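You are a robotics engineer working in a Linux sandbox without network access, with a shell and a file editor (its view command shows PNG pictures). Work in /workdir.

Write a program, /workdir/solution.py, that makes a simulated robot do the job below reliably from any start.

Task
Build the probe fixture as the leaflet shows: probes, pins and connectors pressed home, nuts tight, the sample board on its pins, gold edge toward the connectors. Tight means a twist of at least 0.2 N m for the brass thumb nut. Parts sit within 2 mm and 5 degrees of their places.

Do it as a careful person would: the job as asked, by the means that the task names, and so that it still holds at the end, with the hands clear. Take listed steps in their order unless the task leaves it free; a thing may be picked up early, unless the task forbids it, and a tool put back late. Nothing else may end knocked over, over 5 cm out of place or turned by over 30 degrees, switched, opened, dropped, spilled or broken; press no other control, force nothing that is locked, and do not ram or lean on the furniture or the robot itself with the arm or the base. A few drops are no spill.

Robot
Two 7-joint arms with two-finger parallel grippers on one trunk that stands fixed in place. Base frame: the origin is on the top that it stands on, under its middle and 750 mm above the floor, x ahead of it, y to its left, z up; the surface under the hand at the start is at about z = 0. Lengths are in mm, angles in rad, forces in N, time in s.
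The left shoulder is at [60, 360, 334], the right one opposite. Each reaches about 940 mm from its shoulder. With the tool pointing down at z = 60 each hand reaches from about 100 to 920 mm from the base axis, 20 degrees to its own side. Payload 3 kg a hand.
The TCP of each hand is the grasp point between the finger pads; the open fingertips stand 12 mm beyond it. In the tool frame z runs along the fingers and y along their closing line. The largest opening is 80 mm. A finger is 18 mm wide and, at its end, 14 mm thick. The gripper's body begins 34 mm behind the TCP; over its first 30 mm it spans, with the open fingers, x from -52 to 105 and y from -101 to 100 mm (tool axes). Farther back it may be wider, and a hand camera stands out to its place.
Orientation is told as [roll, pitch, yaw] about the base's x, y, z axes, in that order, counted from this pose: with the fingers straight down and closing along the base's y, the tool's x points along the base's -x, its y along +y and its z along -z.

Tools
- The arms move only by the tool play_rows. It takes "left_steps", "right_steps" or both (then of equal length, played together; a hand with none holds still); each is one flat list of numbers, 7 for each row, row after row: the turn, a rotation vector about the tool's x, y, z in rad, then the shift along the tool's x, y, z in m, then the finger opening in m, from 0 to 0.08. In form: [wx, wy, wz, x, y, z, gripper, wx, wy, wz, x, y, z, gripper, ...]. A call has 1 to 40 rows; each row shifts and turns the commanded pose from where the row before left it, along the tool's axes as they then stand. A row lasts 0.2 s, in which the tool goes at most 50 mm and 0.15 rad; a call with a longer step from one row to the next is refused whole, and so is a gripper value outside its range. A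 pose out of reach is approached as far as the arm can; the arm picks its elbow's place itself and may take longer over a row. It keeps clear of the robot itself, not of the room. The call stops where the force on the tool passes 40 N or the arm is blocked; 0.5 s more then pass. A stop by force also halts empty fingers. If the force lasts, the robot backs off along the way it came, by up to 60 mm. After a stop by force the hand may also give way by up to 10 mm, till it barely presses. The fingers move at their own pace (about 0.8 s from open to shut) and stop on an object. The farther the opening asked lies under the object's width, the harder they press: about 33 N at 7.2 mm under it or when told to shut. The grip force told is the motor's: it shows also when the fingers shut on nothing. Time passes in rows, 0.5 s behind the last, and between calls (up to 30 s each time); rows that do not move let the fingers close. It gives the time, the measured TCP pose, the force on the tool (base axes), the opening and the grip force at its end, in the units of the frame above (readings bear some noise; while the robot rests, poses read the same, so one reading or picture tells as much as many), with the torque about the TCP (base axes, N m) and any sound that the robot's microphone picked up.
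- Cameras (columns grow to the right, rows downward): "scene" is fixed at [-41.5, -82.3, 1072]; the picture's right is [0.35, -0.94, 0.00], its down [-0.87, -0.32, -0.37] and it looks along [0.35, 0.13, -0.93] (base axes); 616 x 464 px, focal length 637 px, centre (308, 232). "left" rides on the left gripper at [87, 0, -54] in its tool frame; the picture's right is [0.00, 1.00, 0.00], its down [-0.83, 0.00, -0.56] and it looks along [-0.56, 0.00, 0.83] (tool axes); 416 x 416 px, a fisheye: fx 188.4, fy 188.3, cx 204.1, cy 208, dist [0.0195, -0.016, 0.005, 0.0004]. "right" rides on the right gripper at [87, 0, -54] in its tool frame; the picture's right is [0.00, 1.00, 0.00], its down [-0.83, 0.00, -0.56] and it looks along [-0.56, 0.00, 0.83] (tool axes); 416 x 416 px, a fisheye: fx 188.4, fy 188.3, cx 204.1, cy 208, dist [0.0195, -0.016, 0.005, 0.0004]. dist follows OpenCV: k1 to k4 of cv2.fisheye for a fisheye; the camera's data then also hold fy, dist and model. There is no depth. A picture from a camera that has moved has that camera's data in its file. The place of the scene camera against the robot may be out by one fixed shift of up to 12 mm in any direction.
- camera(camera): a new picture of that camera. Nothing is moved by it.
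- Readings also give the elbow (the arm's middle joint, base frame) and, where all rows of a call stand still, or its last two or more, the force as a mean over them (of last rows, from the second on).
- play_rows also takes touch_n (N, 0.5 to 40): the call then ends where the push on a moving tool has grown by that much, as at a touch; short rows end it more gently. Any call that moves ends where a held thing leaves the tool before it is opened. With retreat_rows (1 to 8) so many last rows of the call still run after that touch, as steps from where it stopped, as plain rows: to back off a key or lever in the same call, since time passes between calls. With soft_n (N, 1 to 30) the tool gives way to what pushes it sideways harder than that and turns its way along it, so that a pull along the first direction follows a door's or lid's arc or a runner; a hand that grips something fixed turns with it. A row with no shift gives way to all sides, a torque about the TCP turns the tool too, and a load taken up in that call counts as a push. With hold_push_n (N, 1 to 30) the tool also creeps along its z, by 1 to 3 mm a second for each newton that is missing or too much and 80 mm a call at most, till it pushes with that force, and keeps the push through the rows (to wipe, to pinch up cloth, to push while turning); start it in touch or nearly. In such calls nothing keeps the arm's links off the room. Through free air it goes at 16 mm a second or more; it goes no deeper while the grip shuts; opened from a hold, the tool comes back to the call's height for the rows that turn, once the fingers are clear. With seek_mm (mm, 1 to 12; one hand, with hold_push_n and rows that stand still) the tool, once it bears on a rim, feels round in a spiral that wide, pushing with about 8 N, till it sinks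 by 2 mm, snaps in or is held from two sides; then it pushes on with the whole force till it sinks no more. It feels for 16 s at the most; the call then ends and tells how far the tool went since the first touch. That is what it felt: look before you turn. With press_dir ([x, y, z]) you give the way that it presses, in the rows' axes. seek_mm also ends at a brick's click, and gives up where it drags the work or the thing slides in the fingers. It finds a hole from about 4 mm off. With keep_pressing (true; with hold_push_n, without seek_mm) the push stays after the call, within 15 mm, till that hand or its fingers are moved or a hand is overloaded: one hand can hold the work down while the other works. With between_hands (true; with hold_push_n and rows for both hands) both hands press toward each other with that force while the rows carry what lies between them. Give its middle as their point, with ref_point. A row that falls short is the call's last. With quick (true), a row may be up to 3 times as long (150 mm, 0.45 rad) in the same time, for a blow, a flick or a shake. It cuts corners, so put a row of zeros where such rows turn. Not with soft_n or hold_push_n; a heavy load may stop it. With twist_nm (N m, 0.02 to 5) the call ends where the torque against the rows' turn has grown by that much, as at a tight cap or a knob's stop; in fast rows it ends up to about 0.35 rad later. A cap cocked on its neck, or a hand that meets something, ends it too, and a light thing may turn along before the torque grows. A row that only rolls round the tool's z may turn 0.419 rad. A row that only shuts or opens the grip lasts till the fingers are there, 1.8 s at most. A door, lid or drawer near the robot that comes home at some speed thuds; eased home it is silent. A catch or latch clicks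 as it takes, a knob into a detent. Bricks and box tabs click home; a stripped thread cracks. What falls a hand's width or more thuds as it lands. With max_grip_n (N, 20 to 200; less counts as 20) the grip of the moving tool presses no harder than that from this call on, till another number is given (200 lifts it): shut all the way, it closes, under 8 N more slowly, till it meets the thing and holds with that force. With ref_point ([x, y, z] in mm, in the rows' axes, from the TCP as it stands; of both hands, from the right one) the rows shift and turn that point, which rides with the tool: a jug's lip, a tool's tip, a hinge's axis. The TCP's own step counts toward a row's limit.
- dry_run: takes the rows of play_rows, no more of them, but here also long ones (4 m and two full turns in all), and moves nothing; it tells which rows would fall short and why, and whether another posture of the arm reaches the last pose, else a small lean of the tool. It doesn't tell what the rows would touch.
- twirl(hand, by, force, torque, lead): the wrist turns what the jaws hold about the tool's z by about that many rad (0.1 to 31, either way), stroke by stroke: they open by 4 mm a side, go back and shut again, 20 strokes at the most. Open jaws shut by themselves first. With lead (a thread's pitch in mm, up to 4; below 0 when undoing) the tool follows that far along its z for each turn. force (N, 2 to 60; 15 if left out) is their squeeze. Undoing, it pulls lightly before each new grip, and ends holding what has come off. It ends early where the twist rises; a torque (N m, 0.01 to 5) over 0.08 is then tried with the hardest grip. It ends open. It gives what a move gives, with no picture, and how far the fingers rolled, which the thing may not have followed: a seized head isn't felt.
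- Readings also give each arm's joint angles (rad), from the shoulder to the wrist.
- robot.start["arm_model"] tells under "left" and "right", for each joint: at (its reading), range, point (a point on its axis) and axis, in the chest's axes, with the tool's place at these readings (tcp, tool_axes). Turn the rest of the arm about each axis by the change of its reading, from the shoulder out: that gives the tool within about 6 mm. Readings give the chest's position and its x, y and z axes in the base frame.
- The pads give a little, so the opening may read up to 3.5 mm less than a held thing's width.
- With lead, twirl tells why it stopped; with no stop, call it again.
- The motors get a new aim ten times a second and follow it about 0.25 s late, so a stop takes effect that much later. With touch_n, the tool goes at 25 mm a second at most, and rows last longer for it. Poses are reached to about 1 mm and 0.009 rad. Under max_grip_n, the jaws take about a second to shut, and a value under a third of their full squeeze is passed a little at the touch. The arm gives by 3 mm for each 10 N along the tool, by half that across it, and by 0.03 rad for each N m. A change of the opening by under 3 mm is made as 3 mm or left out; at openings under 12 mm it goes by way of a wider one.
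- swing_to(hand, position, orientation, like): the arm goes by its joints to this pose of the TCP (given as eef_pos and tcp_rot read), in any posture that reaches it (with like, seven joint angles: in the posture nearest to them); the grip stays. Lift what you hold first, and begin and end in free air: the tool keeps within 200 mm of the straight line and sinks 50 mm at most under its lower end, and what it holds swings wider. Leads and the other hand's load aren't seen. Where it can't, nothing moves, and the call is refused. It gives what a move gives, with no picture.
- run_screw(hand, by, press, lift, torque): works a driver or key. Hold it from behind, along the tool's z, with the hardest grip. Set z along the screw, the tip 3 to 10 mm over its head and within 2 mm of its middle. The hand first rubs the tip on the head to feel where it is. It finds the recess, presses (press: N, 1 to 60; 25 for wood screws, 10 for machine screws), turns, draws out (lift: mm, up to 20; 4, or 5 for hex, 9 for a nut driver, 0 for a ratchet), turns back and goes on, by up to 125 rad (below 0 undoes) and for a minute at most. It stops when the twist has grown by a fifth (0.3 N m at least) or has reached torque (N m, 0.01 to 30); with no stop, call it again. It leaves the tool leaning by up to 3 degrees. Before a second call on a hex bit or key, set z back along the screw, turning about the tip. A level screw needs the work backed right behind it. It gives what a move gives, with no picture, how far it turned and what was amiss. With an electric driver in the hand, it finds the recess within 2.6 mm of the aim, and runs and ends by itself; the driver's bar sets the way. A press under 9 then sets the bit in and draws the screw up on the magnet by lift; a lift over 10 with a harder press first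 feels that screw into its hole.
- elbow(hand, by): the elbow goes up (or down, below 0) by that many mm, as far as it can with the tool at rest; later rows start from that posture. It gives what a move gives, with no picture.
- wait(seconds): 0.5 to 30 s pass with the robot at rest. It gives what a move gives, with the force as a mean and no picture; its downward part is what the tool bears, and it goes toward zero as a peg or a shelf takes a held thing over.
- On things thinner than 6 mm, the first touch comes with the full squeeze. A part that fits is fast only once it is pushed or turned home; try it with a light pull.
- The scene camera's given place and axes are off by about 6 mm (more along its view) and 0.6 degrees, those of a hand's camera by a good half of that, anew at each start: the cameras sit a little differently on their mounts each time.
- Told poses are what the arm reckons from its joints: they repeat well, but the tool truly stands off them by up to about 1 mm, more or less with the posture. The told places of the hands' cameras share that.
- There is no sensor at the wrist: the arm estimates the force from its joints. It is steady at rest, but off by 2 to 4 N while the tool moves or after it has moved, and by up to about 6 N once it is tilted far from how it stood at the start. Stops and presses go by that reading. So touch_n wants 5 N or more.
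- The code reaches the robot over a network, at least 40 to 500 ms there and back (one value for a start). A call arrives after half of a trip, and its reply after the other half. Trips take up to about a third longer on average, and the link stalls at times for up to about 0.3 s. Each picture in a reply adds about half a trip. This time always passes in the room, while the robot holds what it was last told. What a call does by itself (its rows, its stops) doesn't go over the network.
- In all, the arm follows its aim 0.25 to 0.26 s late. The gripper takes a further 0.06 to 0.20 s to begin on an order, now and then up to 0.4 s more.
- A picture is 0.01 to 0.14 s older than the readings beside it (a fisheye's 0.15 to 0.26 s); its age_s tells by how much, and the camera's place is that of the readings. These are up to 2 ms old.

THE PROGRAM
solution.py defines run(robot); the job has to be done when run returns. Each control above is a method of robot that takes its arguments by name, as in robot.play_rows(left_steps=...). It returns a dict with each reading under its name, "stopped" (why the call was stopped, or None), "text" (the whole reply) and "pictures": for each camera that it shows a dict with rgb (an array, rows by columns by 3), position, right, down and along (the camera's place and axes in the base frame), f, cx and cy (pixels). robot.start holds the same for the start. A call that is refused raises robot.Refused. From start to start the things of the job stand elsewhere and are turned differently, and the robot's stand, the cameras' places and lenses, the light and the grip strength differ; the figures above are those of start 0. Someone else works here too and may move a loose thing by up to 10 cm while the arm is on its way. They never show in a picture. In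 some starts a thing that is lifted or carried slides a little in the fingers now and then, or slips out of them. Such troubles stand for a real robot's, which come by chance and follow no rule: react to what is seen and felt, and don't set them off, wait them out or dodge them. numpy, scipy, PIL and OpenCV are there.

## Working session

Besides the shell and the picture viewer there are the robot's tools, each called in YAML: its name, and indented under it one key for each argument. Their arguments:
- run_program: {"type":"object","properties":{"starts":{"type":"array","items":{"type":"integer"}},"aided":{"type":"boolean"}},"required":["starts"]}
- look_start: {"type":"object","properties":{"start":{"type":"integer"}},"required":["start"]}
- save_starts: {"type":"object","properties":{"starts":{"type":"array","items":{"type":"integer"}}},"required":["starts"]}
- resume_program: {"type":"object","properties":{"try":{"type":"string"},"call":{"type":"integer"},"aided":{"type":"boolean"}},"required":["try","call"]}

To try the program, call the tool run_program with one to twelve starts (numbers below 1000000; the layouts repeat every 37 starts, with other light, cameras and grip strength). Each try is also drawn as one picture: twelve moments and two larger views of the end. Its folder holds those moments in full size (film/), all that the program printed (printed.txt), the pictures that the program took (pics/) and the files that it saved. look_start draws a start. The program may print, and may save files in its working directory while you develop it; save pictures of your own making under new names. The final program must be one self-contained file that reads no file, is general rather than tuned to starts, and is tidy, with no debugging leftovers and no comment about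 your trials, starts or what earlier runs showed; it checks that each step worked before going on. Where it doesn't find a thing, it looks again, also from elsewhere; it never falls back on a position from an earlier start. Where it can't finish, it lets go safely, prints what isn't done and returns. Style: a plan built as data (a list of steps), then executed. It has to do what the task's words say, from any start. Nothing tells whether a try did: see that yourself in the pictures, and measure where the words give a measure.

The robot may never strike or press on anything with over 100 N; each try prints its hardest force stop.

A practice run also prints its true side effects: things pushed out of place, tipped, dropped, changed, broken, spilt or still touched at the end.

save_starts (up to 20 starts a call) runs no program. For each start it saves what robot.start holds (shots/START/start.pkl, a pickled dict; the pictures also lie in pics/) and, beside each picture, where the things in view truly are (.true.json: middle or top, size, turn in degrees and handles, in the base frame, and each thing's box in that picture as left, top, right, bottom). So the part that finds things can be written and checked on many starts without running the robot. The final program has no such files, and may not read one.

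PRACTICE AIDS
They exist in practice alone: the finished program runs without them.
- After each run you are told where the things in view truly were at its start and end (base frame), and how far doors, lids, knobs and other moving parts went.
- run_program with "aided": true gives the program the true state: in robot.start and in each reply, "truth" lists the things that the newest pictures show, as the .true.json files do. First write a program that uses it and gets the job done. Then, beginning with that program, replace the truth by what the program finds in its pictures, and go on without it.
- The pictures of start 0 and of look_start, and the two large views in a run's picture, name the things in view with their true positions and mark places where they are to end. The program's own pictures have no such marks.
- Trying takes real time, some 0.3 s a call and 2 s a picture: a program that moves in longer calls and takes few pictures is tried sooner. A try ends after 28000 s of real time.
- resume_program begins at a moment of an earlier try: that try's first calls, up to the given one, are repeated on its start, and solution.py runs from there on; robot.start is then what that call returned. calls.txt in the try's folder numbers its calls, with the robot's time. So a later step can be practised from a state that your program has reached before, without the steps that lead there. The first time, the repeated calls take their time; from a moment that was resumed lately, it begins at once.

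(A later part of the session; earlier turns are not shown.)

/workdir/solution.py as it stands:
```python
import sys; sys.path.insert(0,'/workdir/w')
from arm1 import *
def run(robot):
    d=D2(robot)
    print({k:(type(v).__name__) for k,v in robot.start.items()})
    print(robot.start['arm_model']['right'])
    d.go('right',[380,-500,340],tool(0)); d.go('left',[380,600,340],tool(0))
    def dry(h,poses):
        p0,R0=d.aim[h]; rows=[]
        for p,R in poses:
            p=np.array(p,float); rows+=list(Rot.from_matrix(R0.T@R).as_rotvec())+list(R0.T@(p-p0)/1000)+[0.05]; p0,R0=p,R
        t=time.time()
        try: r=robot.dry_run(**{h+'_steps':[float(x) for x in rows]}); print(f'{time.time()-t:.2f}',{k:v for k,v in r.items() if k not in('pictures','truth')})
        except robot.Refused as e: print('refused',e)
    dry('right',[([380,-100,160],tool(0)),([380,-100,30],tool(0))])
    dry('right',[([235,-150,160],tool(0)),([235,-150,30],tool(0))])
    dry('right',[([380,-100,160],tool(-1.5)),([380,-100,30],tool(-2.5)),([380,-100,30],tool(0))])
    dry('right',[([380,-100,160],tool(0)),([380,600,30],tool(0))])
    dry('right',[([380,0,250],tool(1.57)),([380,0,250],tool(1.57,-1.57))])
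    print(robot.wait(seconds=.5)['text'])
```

View /workdir/w/m2.png

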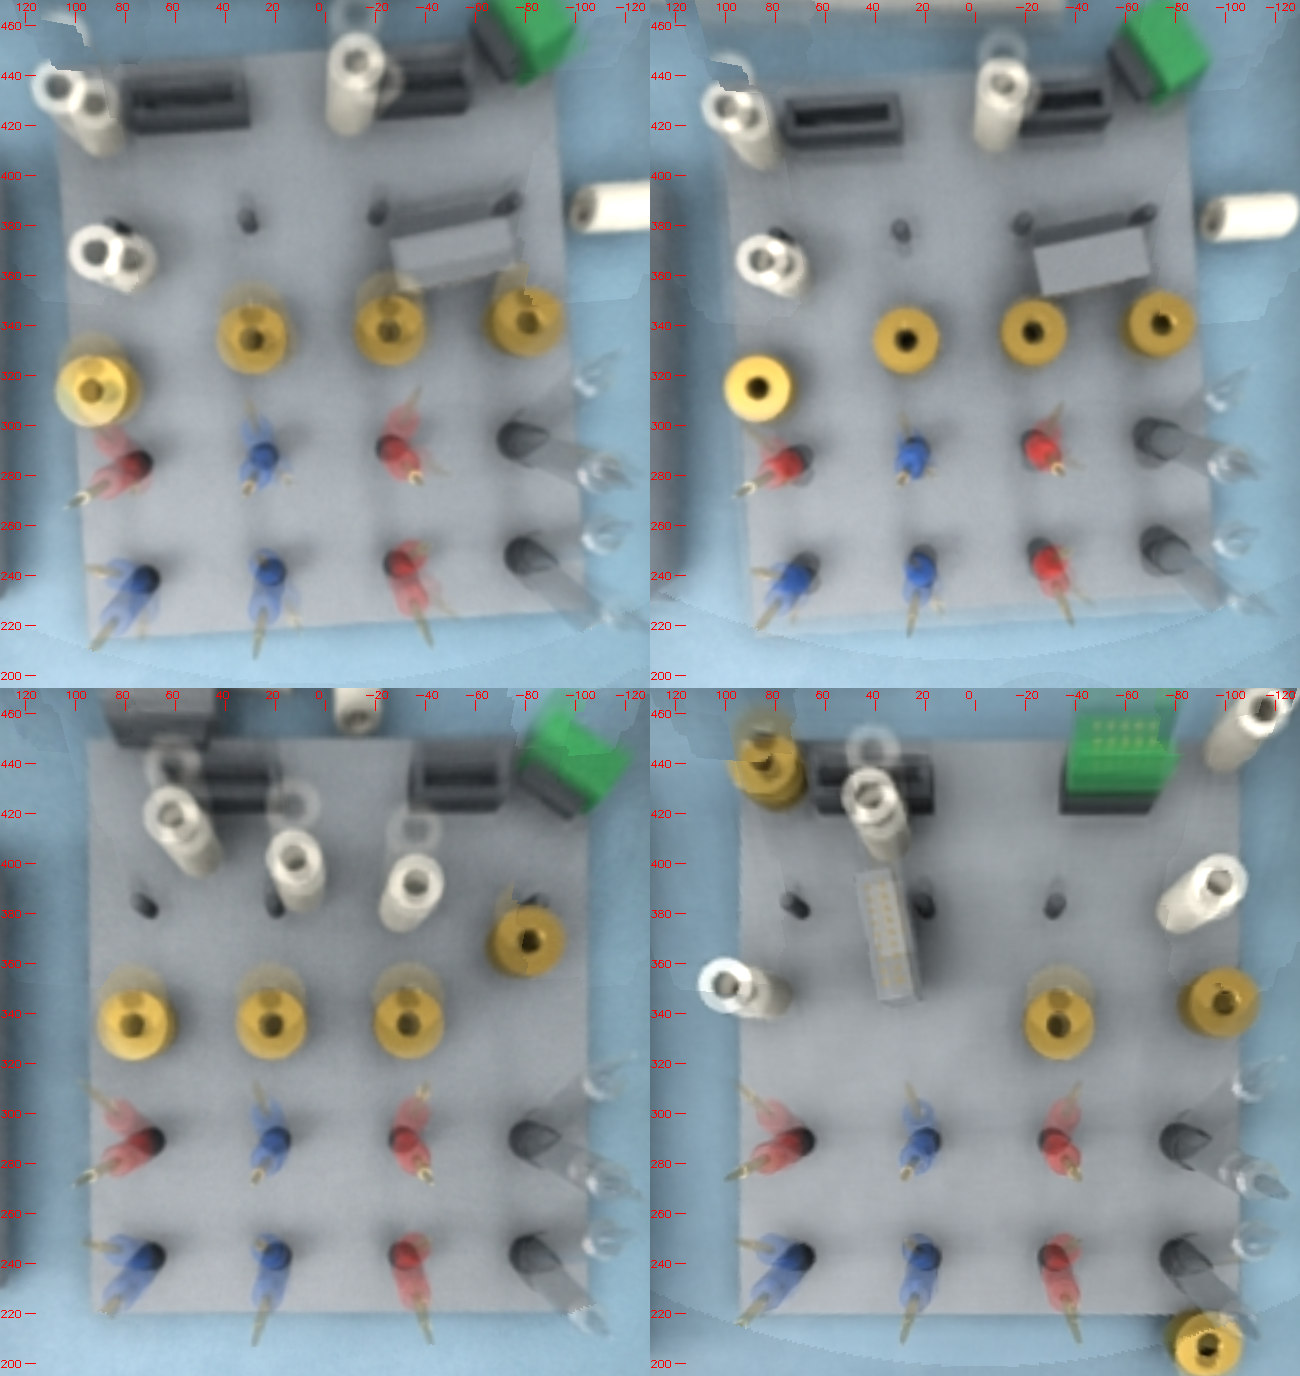

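```bash
cd /workdir; cat runs/012_start0/solution.py; cut -c1-330 runs/012_start0/log.txt | head -70
```

```text
import sys; sys.path.insert(0,'/workdir/w')
from arm1 import *
def run(robot):
    d=D2(robot); d.M=True
    B=fr(316.9,129.8,-172.0)
    h='right'; d.g[h]=.034
    def turn(a,n,g): return [[0,0,a/n,0,0,0,g/1000]]*n
    def still(g,n=1): return [[0]*6+[g/1000]]*n
    def yaw(): 
        return [(t['centre'],t['yaw']) for t in robot.camera(camera='scene').get('truth') if 'nut' in t['name']]
    d.go(h,B(86,-18,84.),tool(2.3),g=34)
    for g in (34,0):
      for n,T in ((10,.1),(10,.15),(10,.2),(10,.25),(10,.3),(10,.4),(10,.5),(3,.2),(3,.3),(3,.4),(3,.5)):
        d.go(h,B(86,-18,84.),tool(2.3),g=34,still=1,tag='back'); d.grip(h,g)
        d.rows(h,turn(.6,n,g),f'TURN g={g} n={n} T={T}',twist_nm=T)
        d.aim[h]=d.pose(h); d.doubt[h]=9; d.grip(h,34)
    d.log(yaw())
go [229.2 135.7  84. ] t=699.0 p=[229.0,136.0,84.6] r=[0.002,-0.006,2.292] F=[2.6,0.8,-0.2] o=34.0 g=0.1  M=[-0.04, 0.39, -0.22]
back [229.2 135.7  84. ] t=700.2 p=[229.4,135.8,84.0] r=[0.005,0.004,2.305] F=[1.5,0.6,-0.8] o=34.0 g=0.1  M=[0.0, 0.29, -0.22]
grip 34 t=701.2 p=[229.4,135.8,84.0] r=[0.005,0.004,2.305] F=[1.5,0.5,-0.9] o=34.0 g=0.0  M=[0.01, 0.28, -0.2]
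TURN g=34 n=10 T=0.1 t=705.1 p=[229.9,135.1,83.6] r=[-0.002,0.004,1.705] F=[1.3,0.3,1.0] o=34.0 g=0.0 stopped in row 10 (right hand): the torque grew by the amount asked; the commanded pose is now the measured one M=[-0.07, 0.1, -0.07]
grip 34 t=706.2 p=[229.9,135.2,83.7] r=[-0.002,0.004,1.705] F=[1.3,0.2,1.0] o=34.0 g=0.1  M=[-0.06, 0.1, -0.06]
back [229.2 135.7  84. ] t=708.2 p=[229.3,136.1,83.8] r=[-0.003,-0.002,2.3] F=[-0.2,0.8,0.5] o=34.0 g=0.0  M=[-0.05, -0.06, -0.11]
grip 34 t=709.2 p=[229.2,136.0,83.8] r=[-0.004,-0.002,2.299] F=[-0.1,1.0,0.5] o=34.0 g=0.0  M=[-0.06, -0.04, -0.11]
TURN g=34 n=10 T=0.15 t=712.0 p=[229.4,135.5,84.2] r=[-0.002,-0.005,1.698] F=[2.0,0.0,2.1] o=34.0 g=0.1  M=[-0.01, 0.3, -0.17]
grip 34 t=713.1 p=[229.4,135.5,84.1] r=[-0.002,-0.004,1.7] F=[2.0,0.0,2.2] o=34.0 g=0.0  M=[0.0, 0.31, -0.16]
back [229.2 135.7  84. ] t=715.1 p=[229.5,136.0,83.9] r=[0.005,0.005,2.306] F=[0.5,0.3,1.6] o=34.0 g=0.2  M=[0.05, 0.19, -0.09]
grip 34 t=716.1 p=[229.5,136.0,83.8] r=[0.005,0.005,2.304] F=[0.5,0.3,1.6] o=34.0 g=0.1  M=[0.05, 0.2, -0.08]
TURN g=34 n=10 T=0.2 t=719.3 p=[229.6,135.7,83.7] r=[0.005,0.002,1.705] F=[1.4,2.5,1.4] o=34.0 g=0.0  M=[-0.19, 0.28, -0.09]
grip 34 t=720.4 p=[229.6,135.7,83.7] r=[0.005,0.002,1.705] F=[1.4,2.5,1.4] o=34.0 g=0.0  M=[-0.18, 0.25, -0.08]
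back [229.2 135.7  84. ] t=722.4 p=[228.4,135.8,84.8] r=[-0.002,0.004,2.3] F=[0.9,-0.5,1.1] o=34.0 g=0.0  M=[0.12, 0.24, -0.14]
grip 34 t=723.4 p=[228.4,135.8,84.8] r=[-0.002,0.004,2.299] F=[0.7,-0.6,1.1] o=34.0 g=0.0  M=[0.12, 0.24, -0.14]
TURN g=34 n=10 T=0.25 t=726.6 p=[228.8,135.4,84.6] r=[-0.002,0.0,1.695] F=[0.8,0.7,0.7] o=34.0 g=0.0  M=[0.0, 0.18, -0.05]
grip 34 t=727.6 p=[228.7,135.4,84.6] r=[-0.001,0.002,1.696] F=[0.9,0.7,0.5] o=34.0 g=0.2  M=[0.0, 0.2, -0.05]
back [229.2 135.7  84. ] t=729.7 p=[229.2,136.2,84.4] r=[-0.002,0.003,2.3] F=[0.6,1.1,2.5] o=34.0 g=0.1  M=[-0.12, 0.15, -0.18]
grip 34 t=730.7 p=[229.2,136.2,84.4] r=[-0.002,0.003,2.3] F=[0.6,1.1,2.7] o=34.0 g=0.1  M=[-0.12, 0.15, -0.2]
TURN g=34 n=10 T=0.3 t=733.5 p=[229.3,135.5,84.0] r=[-0.002,0.002,1.702] F=[3.6,1.0,2.4] o=34.0 g=0.1  M=[-0.13, 0.44, -0.03]
grip 34 t=734.5 p=[229.2,135.5,84.1] r=[-0.002,0.002,1.703] F=[3.6,1.0,2.5] o=34.0 g=0.0  M=[-0.13, 0.44, -0.04]
back [229.2 135.7  84. ] t=736.5 p=[229.3,135.4,84.0] r=[-0.004,-0.002,2.3] F=[1.0,-0.8,0.7] o=34.0 g=0.1  M=[0.18, 0.17, -0.17]
grip 34 t=737.6 p=[229.2,135.4,83.9] r=[-0.004,-0.002,2.3] F=[1.2,-1.0,0.7] o=34.0 g=0.0  M=[0.2, 0.18, -0.15]
TURN g=34 n=10 T=0.4 t=740.4 p=[229.1,135.7,83.9] r=[0.0,0.003,1.695] F=[2.0,-0.9,0.9] o=34.0 g=0.0  M=[0.11, 0.35, -0.15]
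grip 34 t=741.4 p=[229.0,136.1,84.2] r=[0.0,0.003,1.697] F=[1.5,-0.4,1.1] o=34.0 g=0.0  M=[0.06, 0.31, -0.16]
back [229.2 135.7  84. ] t=743.4 p=[229.1,135.7,83.8] r=[0.0,-0.002,2.302] F=[1.9,0.7,1.1] o=34.0 g=0.1  M=[0.11, 0.22, -0.11]
grip 34 t=744.5 p=[229.0,135.7,83.8] r=[0.0,-0.002,2.302] F=[1.9,0.5,1.0] o=34.0 g=0.1  M=[0.12, 0.22, -0.11]
TURN g=34 n=10 T=0.5 t=747.3 p=[229.0,135.9,83.7] r=[0.0,-0.005,1.704] F=[0.8,-1.2,1.3] o=34.0 g=0.2  M=[0.13, 0.26, -0.09]
grip 34 t=748.3 p=[228.9,135.9,83.7] r=[0.002,-0.005,1.705] F=[0.8,-1.1,1.3] o=34.0 g=0.0  M=[0.11, 0.26, -0.11]
back [229.2 135.7  84. ] t=750.3 p=[230.0,135.5,84.5] r=[0.004,0.004,2.3] F=[1.2,0.2,0.5] o=34.0 g=0.0  M=[0.07, 0.13, -0.03]
grip 34 t=751.4 p=[229.9,135.6,84.5] r=[0.004,0.002,2.3] F=[1.2,0.2,0.6] o=34.0 g=0.0  M=[0.08, 0.14, -0.03]
TURN g=34 n=3 T=0.2 t=752.8 p=[229.4,135.1,85.0] r=[0.003,-0.002,1.696] F=[2.1,-0.7,0.8] o=34.0 g=0.2  M=[0.2, 0.41, -0.16]
grip 34 t=753.8 p=[229.4,135.2,85.1] r=[0.004,-0.002,1.702] F=[2.4,-0.8,1.0] o=34.0 g=0.1  M=[0.23, 0.44, -0.17]
back [229.2 135.7  84. ] t=755.8 p=[228.8,135.7,83.3] r=[0.003,0.002,2.306] F=[0.9,0.2,0.2] o=34.0 g=0.1  M=[-0.01, 0.18, 0.01]
grip 34 t=756.8 p=[228.8,135.6,83.2] r=[0.003,0.002,2.304] F=[0.8,0.3,0.2] o=34.0 g=0.0  M=[0.0, 0.17, 0.0]
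TURN g=34 n=3 T=0.3 t=758.3 p=[229.3,135.7,83.6] r=[0.004,-0.001,1.696] F=[1.8,-0.2,0.6] o=34.0 g=0.0  M=[0.13, 0.31, -0.07]
grip 34 t=759.3 p=[229.0,135.8,83.7] r=[0.003,0.0,1.703] F=[2.1,0.0,1.3] o=34.0 g=0.1  M=[0.11, 0.32, -0.09]
back [229.2 135.7  84. ] t=761.3 p=[228.9,136.1,84.1] r=[-0.002,0.007,2.306] F=[2.0,-1.6,0.9] o=34.0 g=0.1  M=[0.21, 0.31, -0.09]
grip 34 t=762.3 p=[228.9,136.1,84.1] r=[-0.002,0.007,2.304] F=[1.9,-1.5,0.9] o=34.0 g=0.1  M=[0.19, 0.29, -0.08]
TURN g=34 n=3 T=0.4 t=763.7 p=[229.0,135.6,84.6] r=[0.0,0.005,1.702] F=[1.5,0.5,0.4] o=34.0 g=0.2  M=[0.01, 0.21, -0.13]
grip 34 t=764.8 p=[229.0,135.7,84.4] r=[-0.002,0.005,1.707] F=[1.5,-0.1,1.1] o=34.0 g=0.1  M=[0.07, 0.22, -0.11]
back [229.2 135.7  84. ] t=766.8 p=[229.3,136.2,83.7] r=[-0.003,0.0,2.304] F=[1.2,0.4,1.4] o=34.0 g=0.0  M=[0.04, 0.1, -0.16]
grip 34 t=767.8 p=[229.3,136.1,83.6] r=[-0.003,0.0,2.302] F=[1.2,0.5,1.3] o=34.0 g=0.1  M=[0.04, 0.1, -0.15]
TURN g=34 n=3 T=0.5 t=769.2 p=[229.4,135.6,83.5] r=[-0.002,-0.002,1.698] F=[0.8,0.7,0.8] o=34.0 g=0.2  M=[0.05, 0.16, -0.06]
grip 34 t=770.3 p=[229.4,135.6,83.5] r=[-0.004,-0.002,1.704] F=[0.9,0.6,0.8] o=34.0 g=0.1  M=[0.05, 0.18, -0.07]
back [229.2 135.7  84. ] t=772.3 p=[229.3,135.8,84.0] r=[-0.002,0.002,2.306] F=[2.9,1.1,1.1] o=34.0 g=0.0  M=[-0.09, 0.43, -0.22]
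grip 0 t=773.5 p=[228.9,135.5,84.0] r=[-0.002,0.002,2.304] F=[3.6,1.3,1.0] o=25.2 g=32.6  M=[-0.06, 0.58, -0.22]
TURN g=0 n=10 T=0.1 t=774.7 p=[228.7,135.5,84.0] r=[-0.002,0.0,2.273] F=[2.5,3.6,0.8] o=25.2 g=32.9 stopped in row 2 (right hand): the torque grew by the amount asked; the commanded pose is now the measured one M=[-0.11, 0.36, -0.5]
grip 34 t=776.4 p=[228.7,135.5,84.0] r=[0.0,0.0,2.285] F=[1.3,1.2,1.4] o=34.0 g=0.0  M=[-0.07, 0.25, -0.18]
back [229.2 135.7  84. ] t=777.6 p=[229.2,136.0,83.7] r=[0.0,0.002,2.306] F=[0.8,0.0,0.0] o=34.0 g=0.0  M=[0.02, 0.24, -0.17]
grip 0 t=779.3 p=[228.7,135.6,83.6] r=[0.0,0.002,2.304] F=[-0.5,0.2,0.7] o=25.2 g=32.7  M=[-0.09, 0.31, -0.15]
TURN g=0 n=10 T=0.15 t=781.0 p=[228.9,135.5,83.6] r=[0.0,-0.002,2.168] F=[0.4,-0.8,2.8] o=24.8 g=33.1 stopped in row 3 (right hand): the torque grew by the amount asked; the commanded pose is now the measured one M=[-0.04, 0.14, -0.37]
grip 34 t=782.7 p=[228.8,135.5,83.6] r=[0.0,0.0,2.173] F=[2.2,0.7,0.5] o=33.7 g=0.1  M=[-0.1, 0.28, -0.12]
back [229.2 135.7  84. ] t=784.0 p=[229.8,135.9,84.8] r=[0.0,0.0,2.306] F=[1.6,0.1,1.9] o=33.7 g=0.0  M=[-0.06, 0.19, -0.06]
grip 0 t=785.2 p=[229.2,135.3,84.4] r=[0.002,0.0,2.306] F=[1.7,-1.2,1.3] o=25.2 g=33.2  M=[0.13, 0.26, -0.07]
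TURN g=0 n=10 T=0.2 t=786.9 p=[229.2,135.3,84.5] r=[0.0,-0.002,2.163] F=[2.6,2.6,1.7] o=24.5 g=32.9 stopped in row 3 (right hand): the torque grew by the amount asked; the commanded pose is now the measured one M=[-0.09, 0.45, -0.27]
grip 34 t=788.1 p=[229.3,135.3,84.4] r=[0.002,-0.002,2.164] F=[2.3,1.0,1.7] o=34.7 g=0.0  M=[-0.04, 0.27, -0.09]
back [229.2 135.7  84. ] t=789.4 p=[228.8,135.3,84.1] r=[0.002,0.0,2.304] F=[2.8,-0.6,0.8] o=34.7 g=0.0  M=[0.05, 0.25, -0.08]
grip 0 t=790.6 p=[229.0,135.5,84.2] r=[0.0,-0.002,2.302] F=[3.7,0.1,0.9] o=25.2 g=33.0  M=[0.05, 0.3, -0.08]
TURN g=0 n=10 T=0.25 t=792.3 p=[229.0,135.5,84.4] r=[0.0,-0.002,2.157] F=[1.3,-0.8,1.1] o=24.5 g=33.5 stopped in row 3 (right hand): the torque grew by the amount asked; the commanded pose is now the measured one M=[0.05, 0.14, -0.35]
grip 34 t=793.6 p=[229.0,135.5,84.4] r=[0.0,-0.002,2.168] F=[2.2,-0.6,0.7] o=34.7 g=0.0  M=[0.02, 0.25, -0.07]
back [229.2 135.7  84. ] t=795.0 p=[228.7,135.5,84.2] r=[0.0,-0.002,2.309] F=[2.7,0.7,0.8] o=34.7 g=0.0  M=[-0.06, 0.3, -0.13]
grip 0 t=796.2 p=[228.8,135.6,84.3] r=[0.0,-0.002,2.307] F=[3.2,1.7,0.6] o=25.2 g=33.4  M=[-0.09, 0.37, -0.17]
TURN g=0 n=10 T=0.3 t=798.2 p=[228.8,135.6,84.4] r=[-0.002,-0.002,2.14] F=[-0.3,2.0,2.5] o=24.5 g=33.2 stopped in row 4 (right hand): the torque grew by the amount asked; the commanded pose is now the measured one M=[-0.16, 0.24, -0.26]
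grip 34 t=799.4 p=[228.8,135.7,84.4] r=[-0.002,-0.002,2.15] F=[0.4,2.2,1.6] o=34.7 g=0.1  M=[-0.16, 0.13, -0.11]
back [229.2 135.7  84. ] t=800.8 p=[229.4,135.9,84.3] r=[0.0,-0.002,2.307] F=[1.0,1.0,1.7] o=34.7 g=0.0  M=[-0.14, 0.19, -0.2]
grip 0 t=802.0 p=[228.7,135.5,84.0] r=[0.0,-0.002,2.307] F=[-1.0,-0.6,1.1] o=25.2 g=33.4  M=[-0.26, 0.33, -0.16]
TURN g=0 n=10 T=0.4 t=803.8 p=[228.8,135.4,84.1] r=[0.0,-0.004,2.133] F=[-0.9,0.1,4.2] o=24.8 g=33.0 stopped in row 5 (right hand): the torque grew by the amount asked; the commanded pose is now the measured one M=[-0.15, -0.07, -0.1]
grip 34 t=805.0 p=[228.8,135.4,84.0] r=[-0.002,-0.004,2.133] F=[1.2,2.0,1.8] o=33.7 g=0.1  M=[-0.18, 0.13, -0.11]
back [229.2 135.7  84. ] t=806.4 p=[229.7,136.0,84.0] r=[0.0,-0.004,2.297] F=[2.1,-2.0,2.1] o=33.7 g=0.1  M=[0.19, 0.2, -0.16]
```

```bash
cd /workdir; cat runs/011_start0/solution.py; cut -c1-200 runs/011_start0/log.txt | head -48
```

```text
import sys; sys.path.insert(0,'/workdir/w')
from arm1 import *
def run(robot):
    d=D2(robot); d.M=True
    T=fr(262.05,-104.24,-1.85); B=fr(316.9,129.8,-172.0); Z=np.array([0,0,1.]); yb=np.radians(-172); BL=fr(316,130,-172.0)
    def pick(p,R,g,top=140):
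        p=np.array(p,float)
        d.go(h,[p[0],p[1],top],R,g=g); d.go(h,p+Z*30,R); d.go(h,p,R,step=12); d.cam(h,'grasp')
        d.grip(h,0); d.go(h,p+Z*20,R,step=8); d.go(h,[p[0],p[1],top],R)
    h='right'; d.g[h]=.034
    def turn(a,down,g):
        n=int(np.ceil(abs(a)/.41)); return [[0,0,a/n,0,0,down/n/1000,g/1000]]*n
    def still(g,n=1): return [[0]*6+[g/1000]]*n
    d.go(h,B(86,-18,89.),tool(3.6),g=34)
    for i in range(3):
        st=still(0)+turn(3.25,.776,0)+still(0)+still(34)+turn(-3.25,0,34)+still(34)
        d.rows(h,st*(1 if i==2 else 1),'stroke'); d.rows(h,st,'stroke'); d.log(d.r['right_joint angles'])
    d.cam(h,'turned')
    for j in range(2):
        d.rows(h,still(0),'shut')
        for i in range(16):
            d.rows(h,turn(.2,0.0,0)+still(0,2),'step')
        d.rows(h,still(34)+turn(-3.2,0,34)+still(34),'back')
        d.log(robot.camera(camera=h).get('truth'))
    d.aim[h]=d.pose(h); d.g[h]=.034
    d.by(h,Z*30); d.go(h,B(86,58,120),tool(2)); d.go(h,B(86,58,84.5),step=15)
    d.call(h,'twirl',hand=h,by=3,lead=1.5,torque=0.3); d.log(d.r['text']);d.log(robot.camera(camera=h).get('truth'))
    d.by(h,Z*50); d.go(h,[330,-100,200],tool(0.7),g=80); d.go(h,[380,-330,200],tool(0),g=80)
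    h='left'; d.log('--- board'); R=tool(np.radians(6))
    pick([331.5,316,34],R,50); d.cam(h,'held')
    R=tool(yb); d.go(h,BL(0,25,150),tool(-0.5)); d.go(h,BL(0,25,150),R); d.go(h,BL(0,25,113),R,step=20); d.cam(h,'hover')
    d.go(h,BL(0,25,92),R,step=2,touch_n=5); d.cam(h,'touch')
    if d.pose(h)[0][2]>100: d.push(h,6,seek_mm=3); d.cam(h,'seek')
    d.grip(h,40); d.by(h,Z*60); d.cam(h,'done')
go [229.2 135.7  89. ] t=608.3 p=[229.9,135.6,88.7] r=[0.0,-0.004,-2.684] F=[2.4,1.4,1.4] o=34.3 g=0.1  M=[-0.26, 0.34, -0.16]
stroke t=613.5 p=[229.0,136.0,88.1] r=[0.0,0.0,-2.679] F=[2.5,1.7,1.0] o=34.0 g=0.0  M=[-0.15, 0.26, -0.03]
stroke t=618.8 p=[229.6,135.8,87.2] r=[0.003,0.0,-2.681] F=[1.8,0.5,0.6] o=34.0 g=0.1  M=[-0.06, 0.24, -0.12]
[-1.332, -0.428, 2.613, 2.292, 0.433, 0.517, -2.663]
stroke t=624.0 p=[229.0,136.2,86.6] r=[0.004,0.002,-2.677] F=[3.2,0.2,1.7] o=33.7 g=0.0  M=[-0.07, 0.56, -0.12]
stroke t=629.5 p=[229.2,135.4,86.4] r=[-0.004,-0.005,-2.685] F=[2.8,0.9,1.8] o=33.7 g=0.1  M=[-0.13, 0.37, -0.07]
[-1.34, -0.428, 2.621, 2.293, 0.445, 0.515, -2.672]
stroke t=634.7 p=[229.2,136.2,85.8] r=[0.003,0.002,-2.679] F=[2.3,-0.4,0.7] o=34.0 g=0.0  M=[0.0, 0.37, -0.2]
stroke t=640.0 p=[229.5,135.9,84.6] r=[-0.003,0.0,-2.682] F=[1.1,0.8,1.7] o=34.3 g=0.0  M=[-0.12, 0.18, -0.19]
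[-1.363, -0.428, 2.644, 2.295, 0.429, 0.503, -2.662]
cam 0 right turned [307.3 173.1 137.9] 0.157
shut t=642.2 p=[229.6,135.5,84.3] r=[-0.002,0.0,-2.686] F=[1.8,-1.6,2.1] o=25.2 g=33.2  M=[-0.06, 0.2, -0.19]
step t=643.7 p=[229.6,135.4,84.3] r=[-0.002,-0.002,-2.881] F=[1.2,-0.9,0.7] o=25.2 g=33.0  M=[0.02, 0.2, -0.15]
step t=645.1 p=[229.6,135.2,84.4] r=[-0.004,-0.002,-3.081] F=[0.6,1.2,1.7] o=25.2 g=32.8  M=[-0.05, 0.04, -0.08]
step t=646.5 p=[229.6,135.0,84.4] r=[0.0,0.002,2.999] F=[3.4,-2.7,1.3] o=25.2 g=33.6  M=[-0.04, 0.23, -0.18]
step t=647.9 p=[229.6,135.0,84.3] r=[-0.002,0.002,2.794] F=[2.2,-6.5,3.2] o=25.2 g=32.9  M=[0.28, 0.19, -0.19]
step t=649.4 p=[229.6,134.9,84.3] r=[-0.001,-0.002,2.602] F=[2.9,-5.1,2.9] o=25.2 g=33.0  M=[0.16, 0.11, -0.04]
step t=650.8 p=[229.5,134.8,84.3] r=[-0.003,-0.002,2.402] F=[2.7,-4.4,0.7] o=25.2 g=32.9  M=[0.1, 0.31, -0.14]
step t=652.2 p=[229.4,134.8,84.3] r=[-0.003,-0.002,2.199] F=[0.8,-3.6,2.7] o=25.2 g=33.3  M=[-0.03, 0.0, -0.04]
step t=653.6 p=[229.3,134.7,84.2] r=[0.0,-0.002,1.998] F=[2.0,-2.8,3.0] o=25.2 g=33.4  M=[-0.03, 0.21, -0.01]
step t=655.0 p=[229.2,134.7,84.2] r=[0.002,-0.002,1.796] F=[2.1,-4.1,2.7] o=25.2 g=33.4  M=[-0.01, 0.2, 0.05]
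step t=656.5 p=[229.1,134.7,84.2] r=[0.002,0.0,1.597] F=[1.0,-4.7,2.6] o=25.2 g=32.8  M=[0.01, 0.29, -0.02]
step t=657.9 p=[229.0,134.8,83.9] r=[0.003,0.0,1.402] F=[-0.5,-4.1,4.1] o=25.2 g=32.4  M=[-0.08, 0.16, -0.02]
step t=659.3 p=[228.9,134.9,83.9] r=[0.005,0.002,1.203] F=[0.3,-4.1,3.8] o=25.2 g=33.6  M=[0.0, 0.4, -0.07]
step t=660.7 p=[228.9,134.9,83.9] r=[0.007,0.003,1.002] F=[0.4,-3.1,3.2] o=25.2 g=33.0  M=[-0.14, 0.21, -0.16]
step t=662.1 p=[228.8,135.0,83.8] r=[0.002,0.005,0.801] F=[0.7,-5.6,2.1] o=25.2 g=32.9  M=[0.13, 0.42, -0.14]
step t=663.6 p=[228.7,135.1,83.8] r=[0.0,0.002,0.598] F=[-1.4,-3.1,2.2] o=25.2 g=32.9  M=[0.12, 0.29, -0.11]
step t=665.0 p=[228.7,135.1,83.7] r=[0.002,0.002,0.4] F=[-0.2,-3.6,2.9] o=25.2 g=32.7  M=[0.08, 0.23, -0.14]
back t=668.4 p=[229.2,135.9,84.5] r=[-0.002,0.002,-2.683] F=[1.8,0.2,1.8] o=34.3 g=0.0  M=[0.12, 0.19, -0.07]
[{'name': 'fixture base', 'centre': [316.0, 130.0, 40.0], 'size': [230.0, 170.0, 79.0], 'yaw': -172.0, 'tilt': 0, 'foot_top_z': [0.0, 79.0]}, {'name': 'white spacer', 'centre': [228.0, 135.0, 49.0], '
shut t=670.3 p=[229.4,135.5,84.4] r=[0.001,0.002,-2.686] F=[3.2,-1.2,1.7] o=24.8 g=33.0  M=[0.01, 0.23, -0.04]
step t=671.8 p=[229.5,135.4,84.4] r=[0.0,0.002,-2.88] F=[1.3,1.5,2.6] o=24.8 g=32.8  M=[-0.19, 0.18, -0.03]
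step t=673.2 p=[229.5,135.4,84.4] r=[0.0,0.0,-3.077] F=[2.2,0.0,2.3] o=24.8 g=32.4  M=[-0.14, 0.38, -0.02]
step t=674.6 p=[229.5,135.3,84.4] r=[0.001,0.002,3.006] F=[2.8,-4.4,2.6] o=25.2 g=33.0  M=[-0.03, 0.33, 0.02]
step t=676.0 p=[229.0,135.4,84.6] r=[0.002,0.0,2.802] F=[1.4,0.0,1.4] o=24.8 g=32.8  M=[-0.01, 0.36, -0.33]
step t=677.4 p=[229.5,135.1,84.6] r=[0.002,0.0,2.606] F=[1.3,-2.1,0.7] o=24.8 g=32.7  M=[0.0, 0.02, 0.0]
step t=678.9 p=[228.8,135.5,84.5] r=[0.003,0.0,2.405] F=[0.0,-1.9,2.0] o=25.2 g=33.2  M=[0.14, 0.09, 0.02]
step t=680.3 p=[229.0,135.4,84.5] r=[0.005,-0.002,2.203] F=[-0.4,-6.4,3.6] o=24.5 g=32.7  M=[0.18, 0.05, 0.03]
step t=681.7 p=[229.0,135.4,84.5] r=[0.002,-0.001,2.005] F=[1.1,0.3,2.3] o=25.2 g=32.8  M=[0.12, -0.16, 0.09]
step t=683.1 p=[229.1,135.4,84.6] r=[0.002,-0.004,1.8] F=[1.2,-1.5,3.7] o=25.2 g=32.8  M=[0.06, 0.25, 0.07]
step t=684.5 p=[229.1,135.2,84.6] r=[0.0,0.005,1.602] F=[3.9,0.0,2.6] o=24.5 g=33.1  M=[-0.11, -0.02, 0.21]
step t=686.0 p=[229.1,135.5,84.7] r=[0.0,0.004,1.405] F=[2.3,2.2,0.2] o=25.2 g=32.8  M=[-0.13, 0.07, 0.14]
step t=687.4 p=[229.2,135.4,84.8] r=[0.002,0.003,1.202] F=[3.0,0.9,2.5] o=24.8 g=33.0  M=[-0.06, 0.28, -0.05]
step t=688.8 p=[229.3,135.4,84.7] r=[0.002,0.002,1.009] F=[1.7,-0.4,1.1] o=24.8 g=33.0  M=[-0.07, 0.16, 0.08]
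step t=690.2 p=[229.5,135.7,85.0] r=[0.001,0.0,0.799] F=[2.0,1.0,1.1] o=25.2 g=32.9  M=[-0.16, 0.06, 0.05]
step t=691.7 p=[229.4,135.5,85.0] r=[0.0,0.0,0.602] F=[0.7,0.7,1.3] o=24.5 g=33.5  M=[-0.21, 0.0, 0.08]
step t=693.1 p=[229.6,135.6,85.0] r=[0.0,0.0,0.407] F=[0.2,-0.9,3.2] o=25.2 g=33.1  M=[-0.09, 0.04, 0.14]
back t=696.1 p=[229.6,135.6,84.5] r=[0.0,0.0,-2.681] F=[2.2,-0.7,1.2] o=34.0 g=0.1  M=[0.01, 0.41, -0.12]
```

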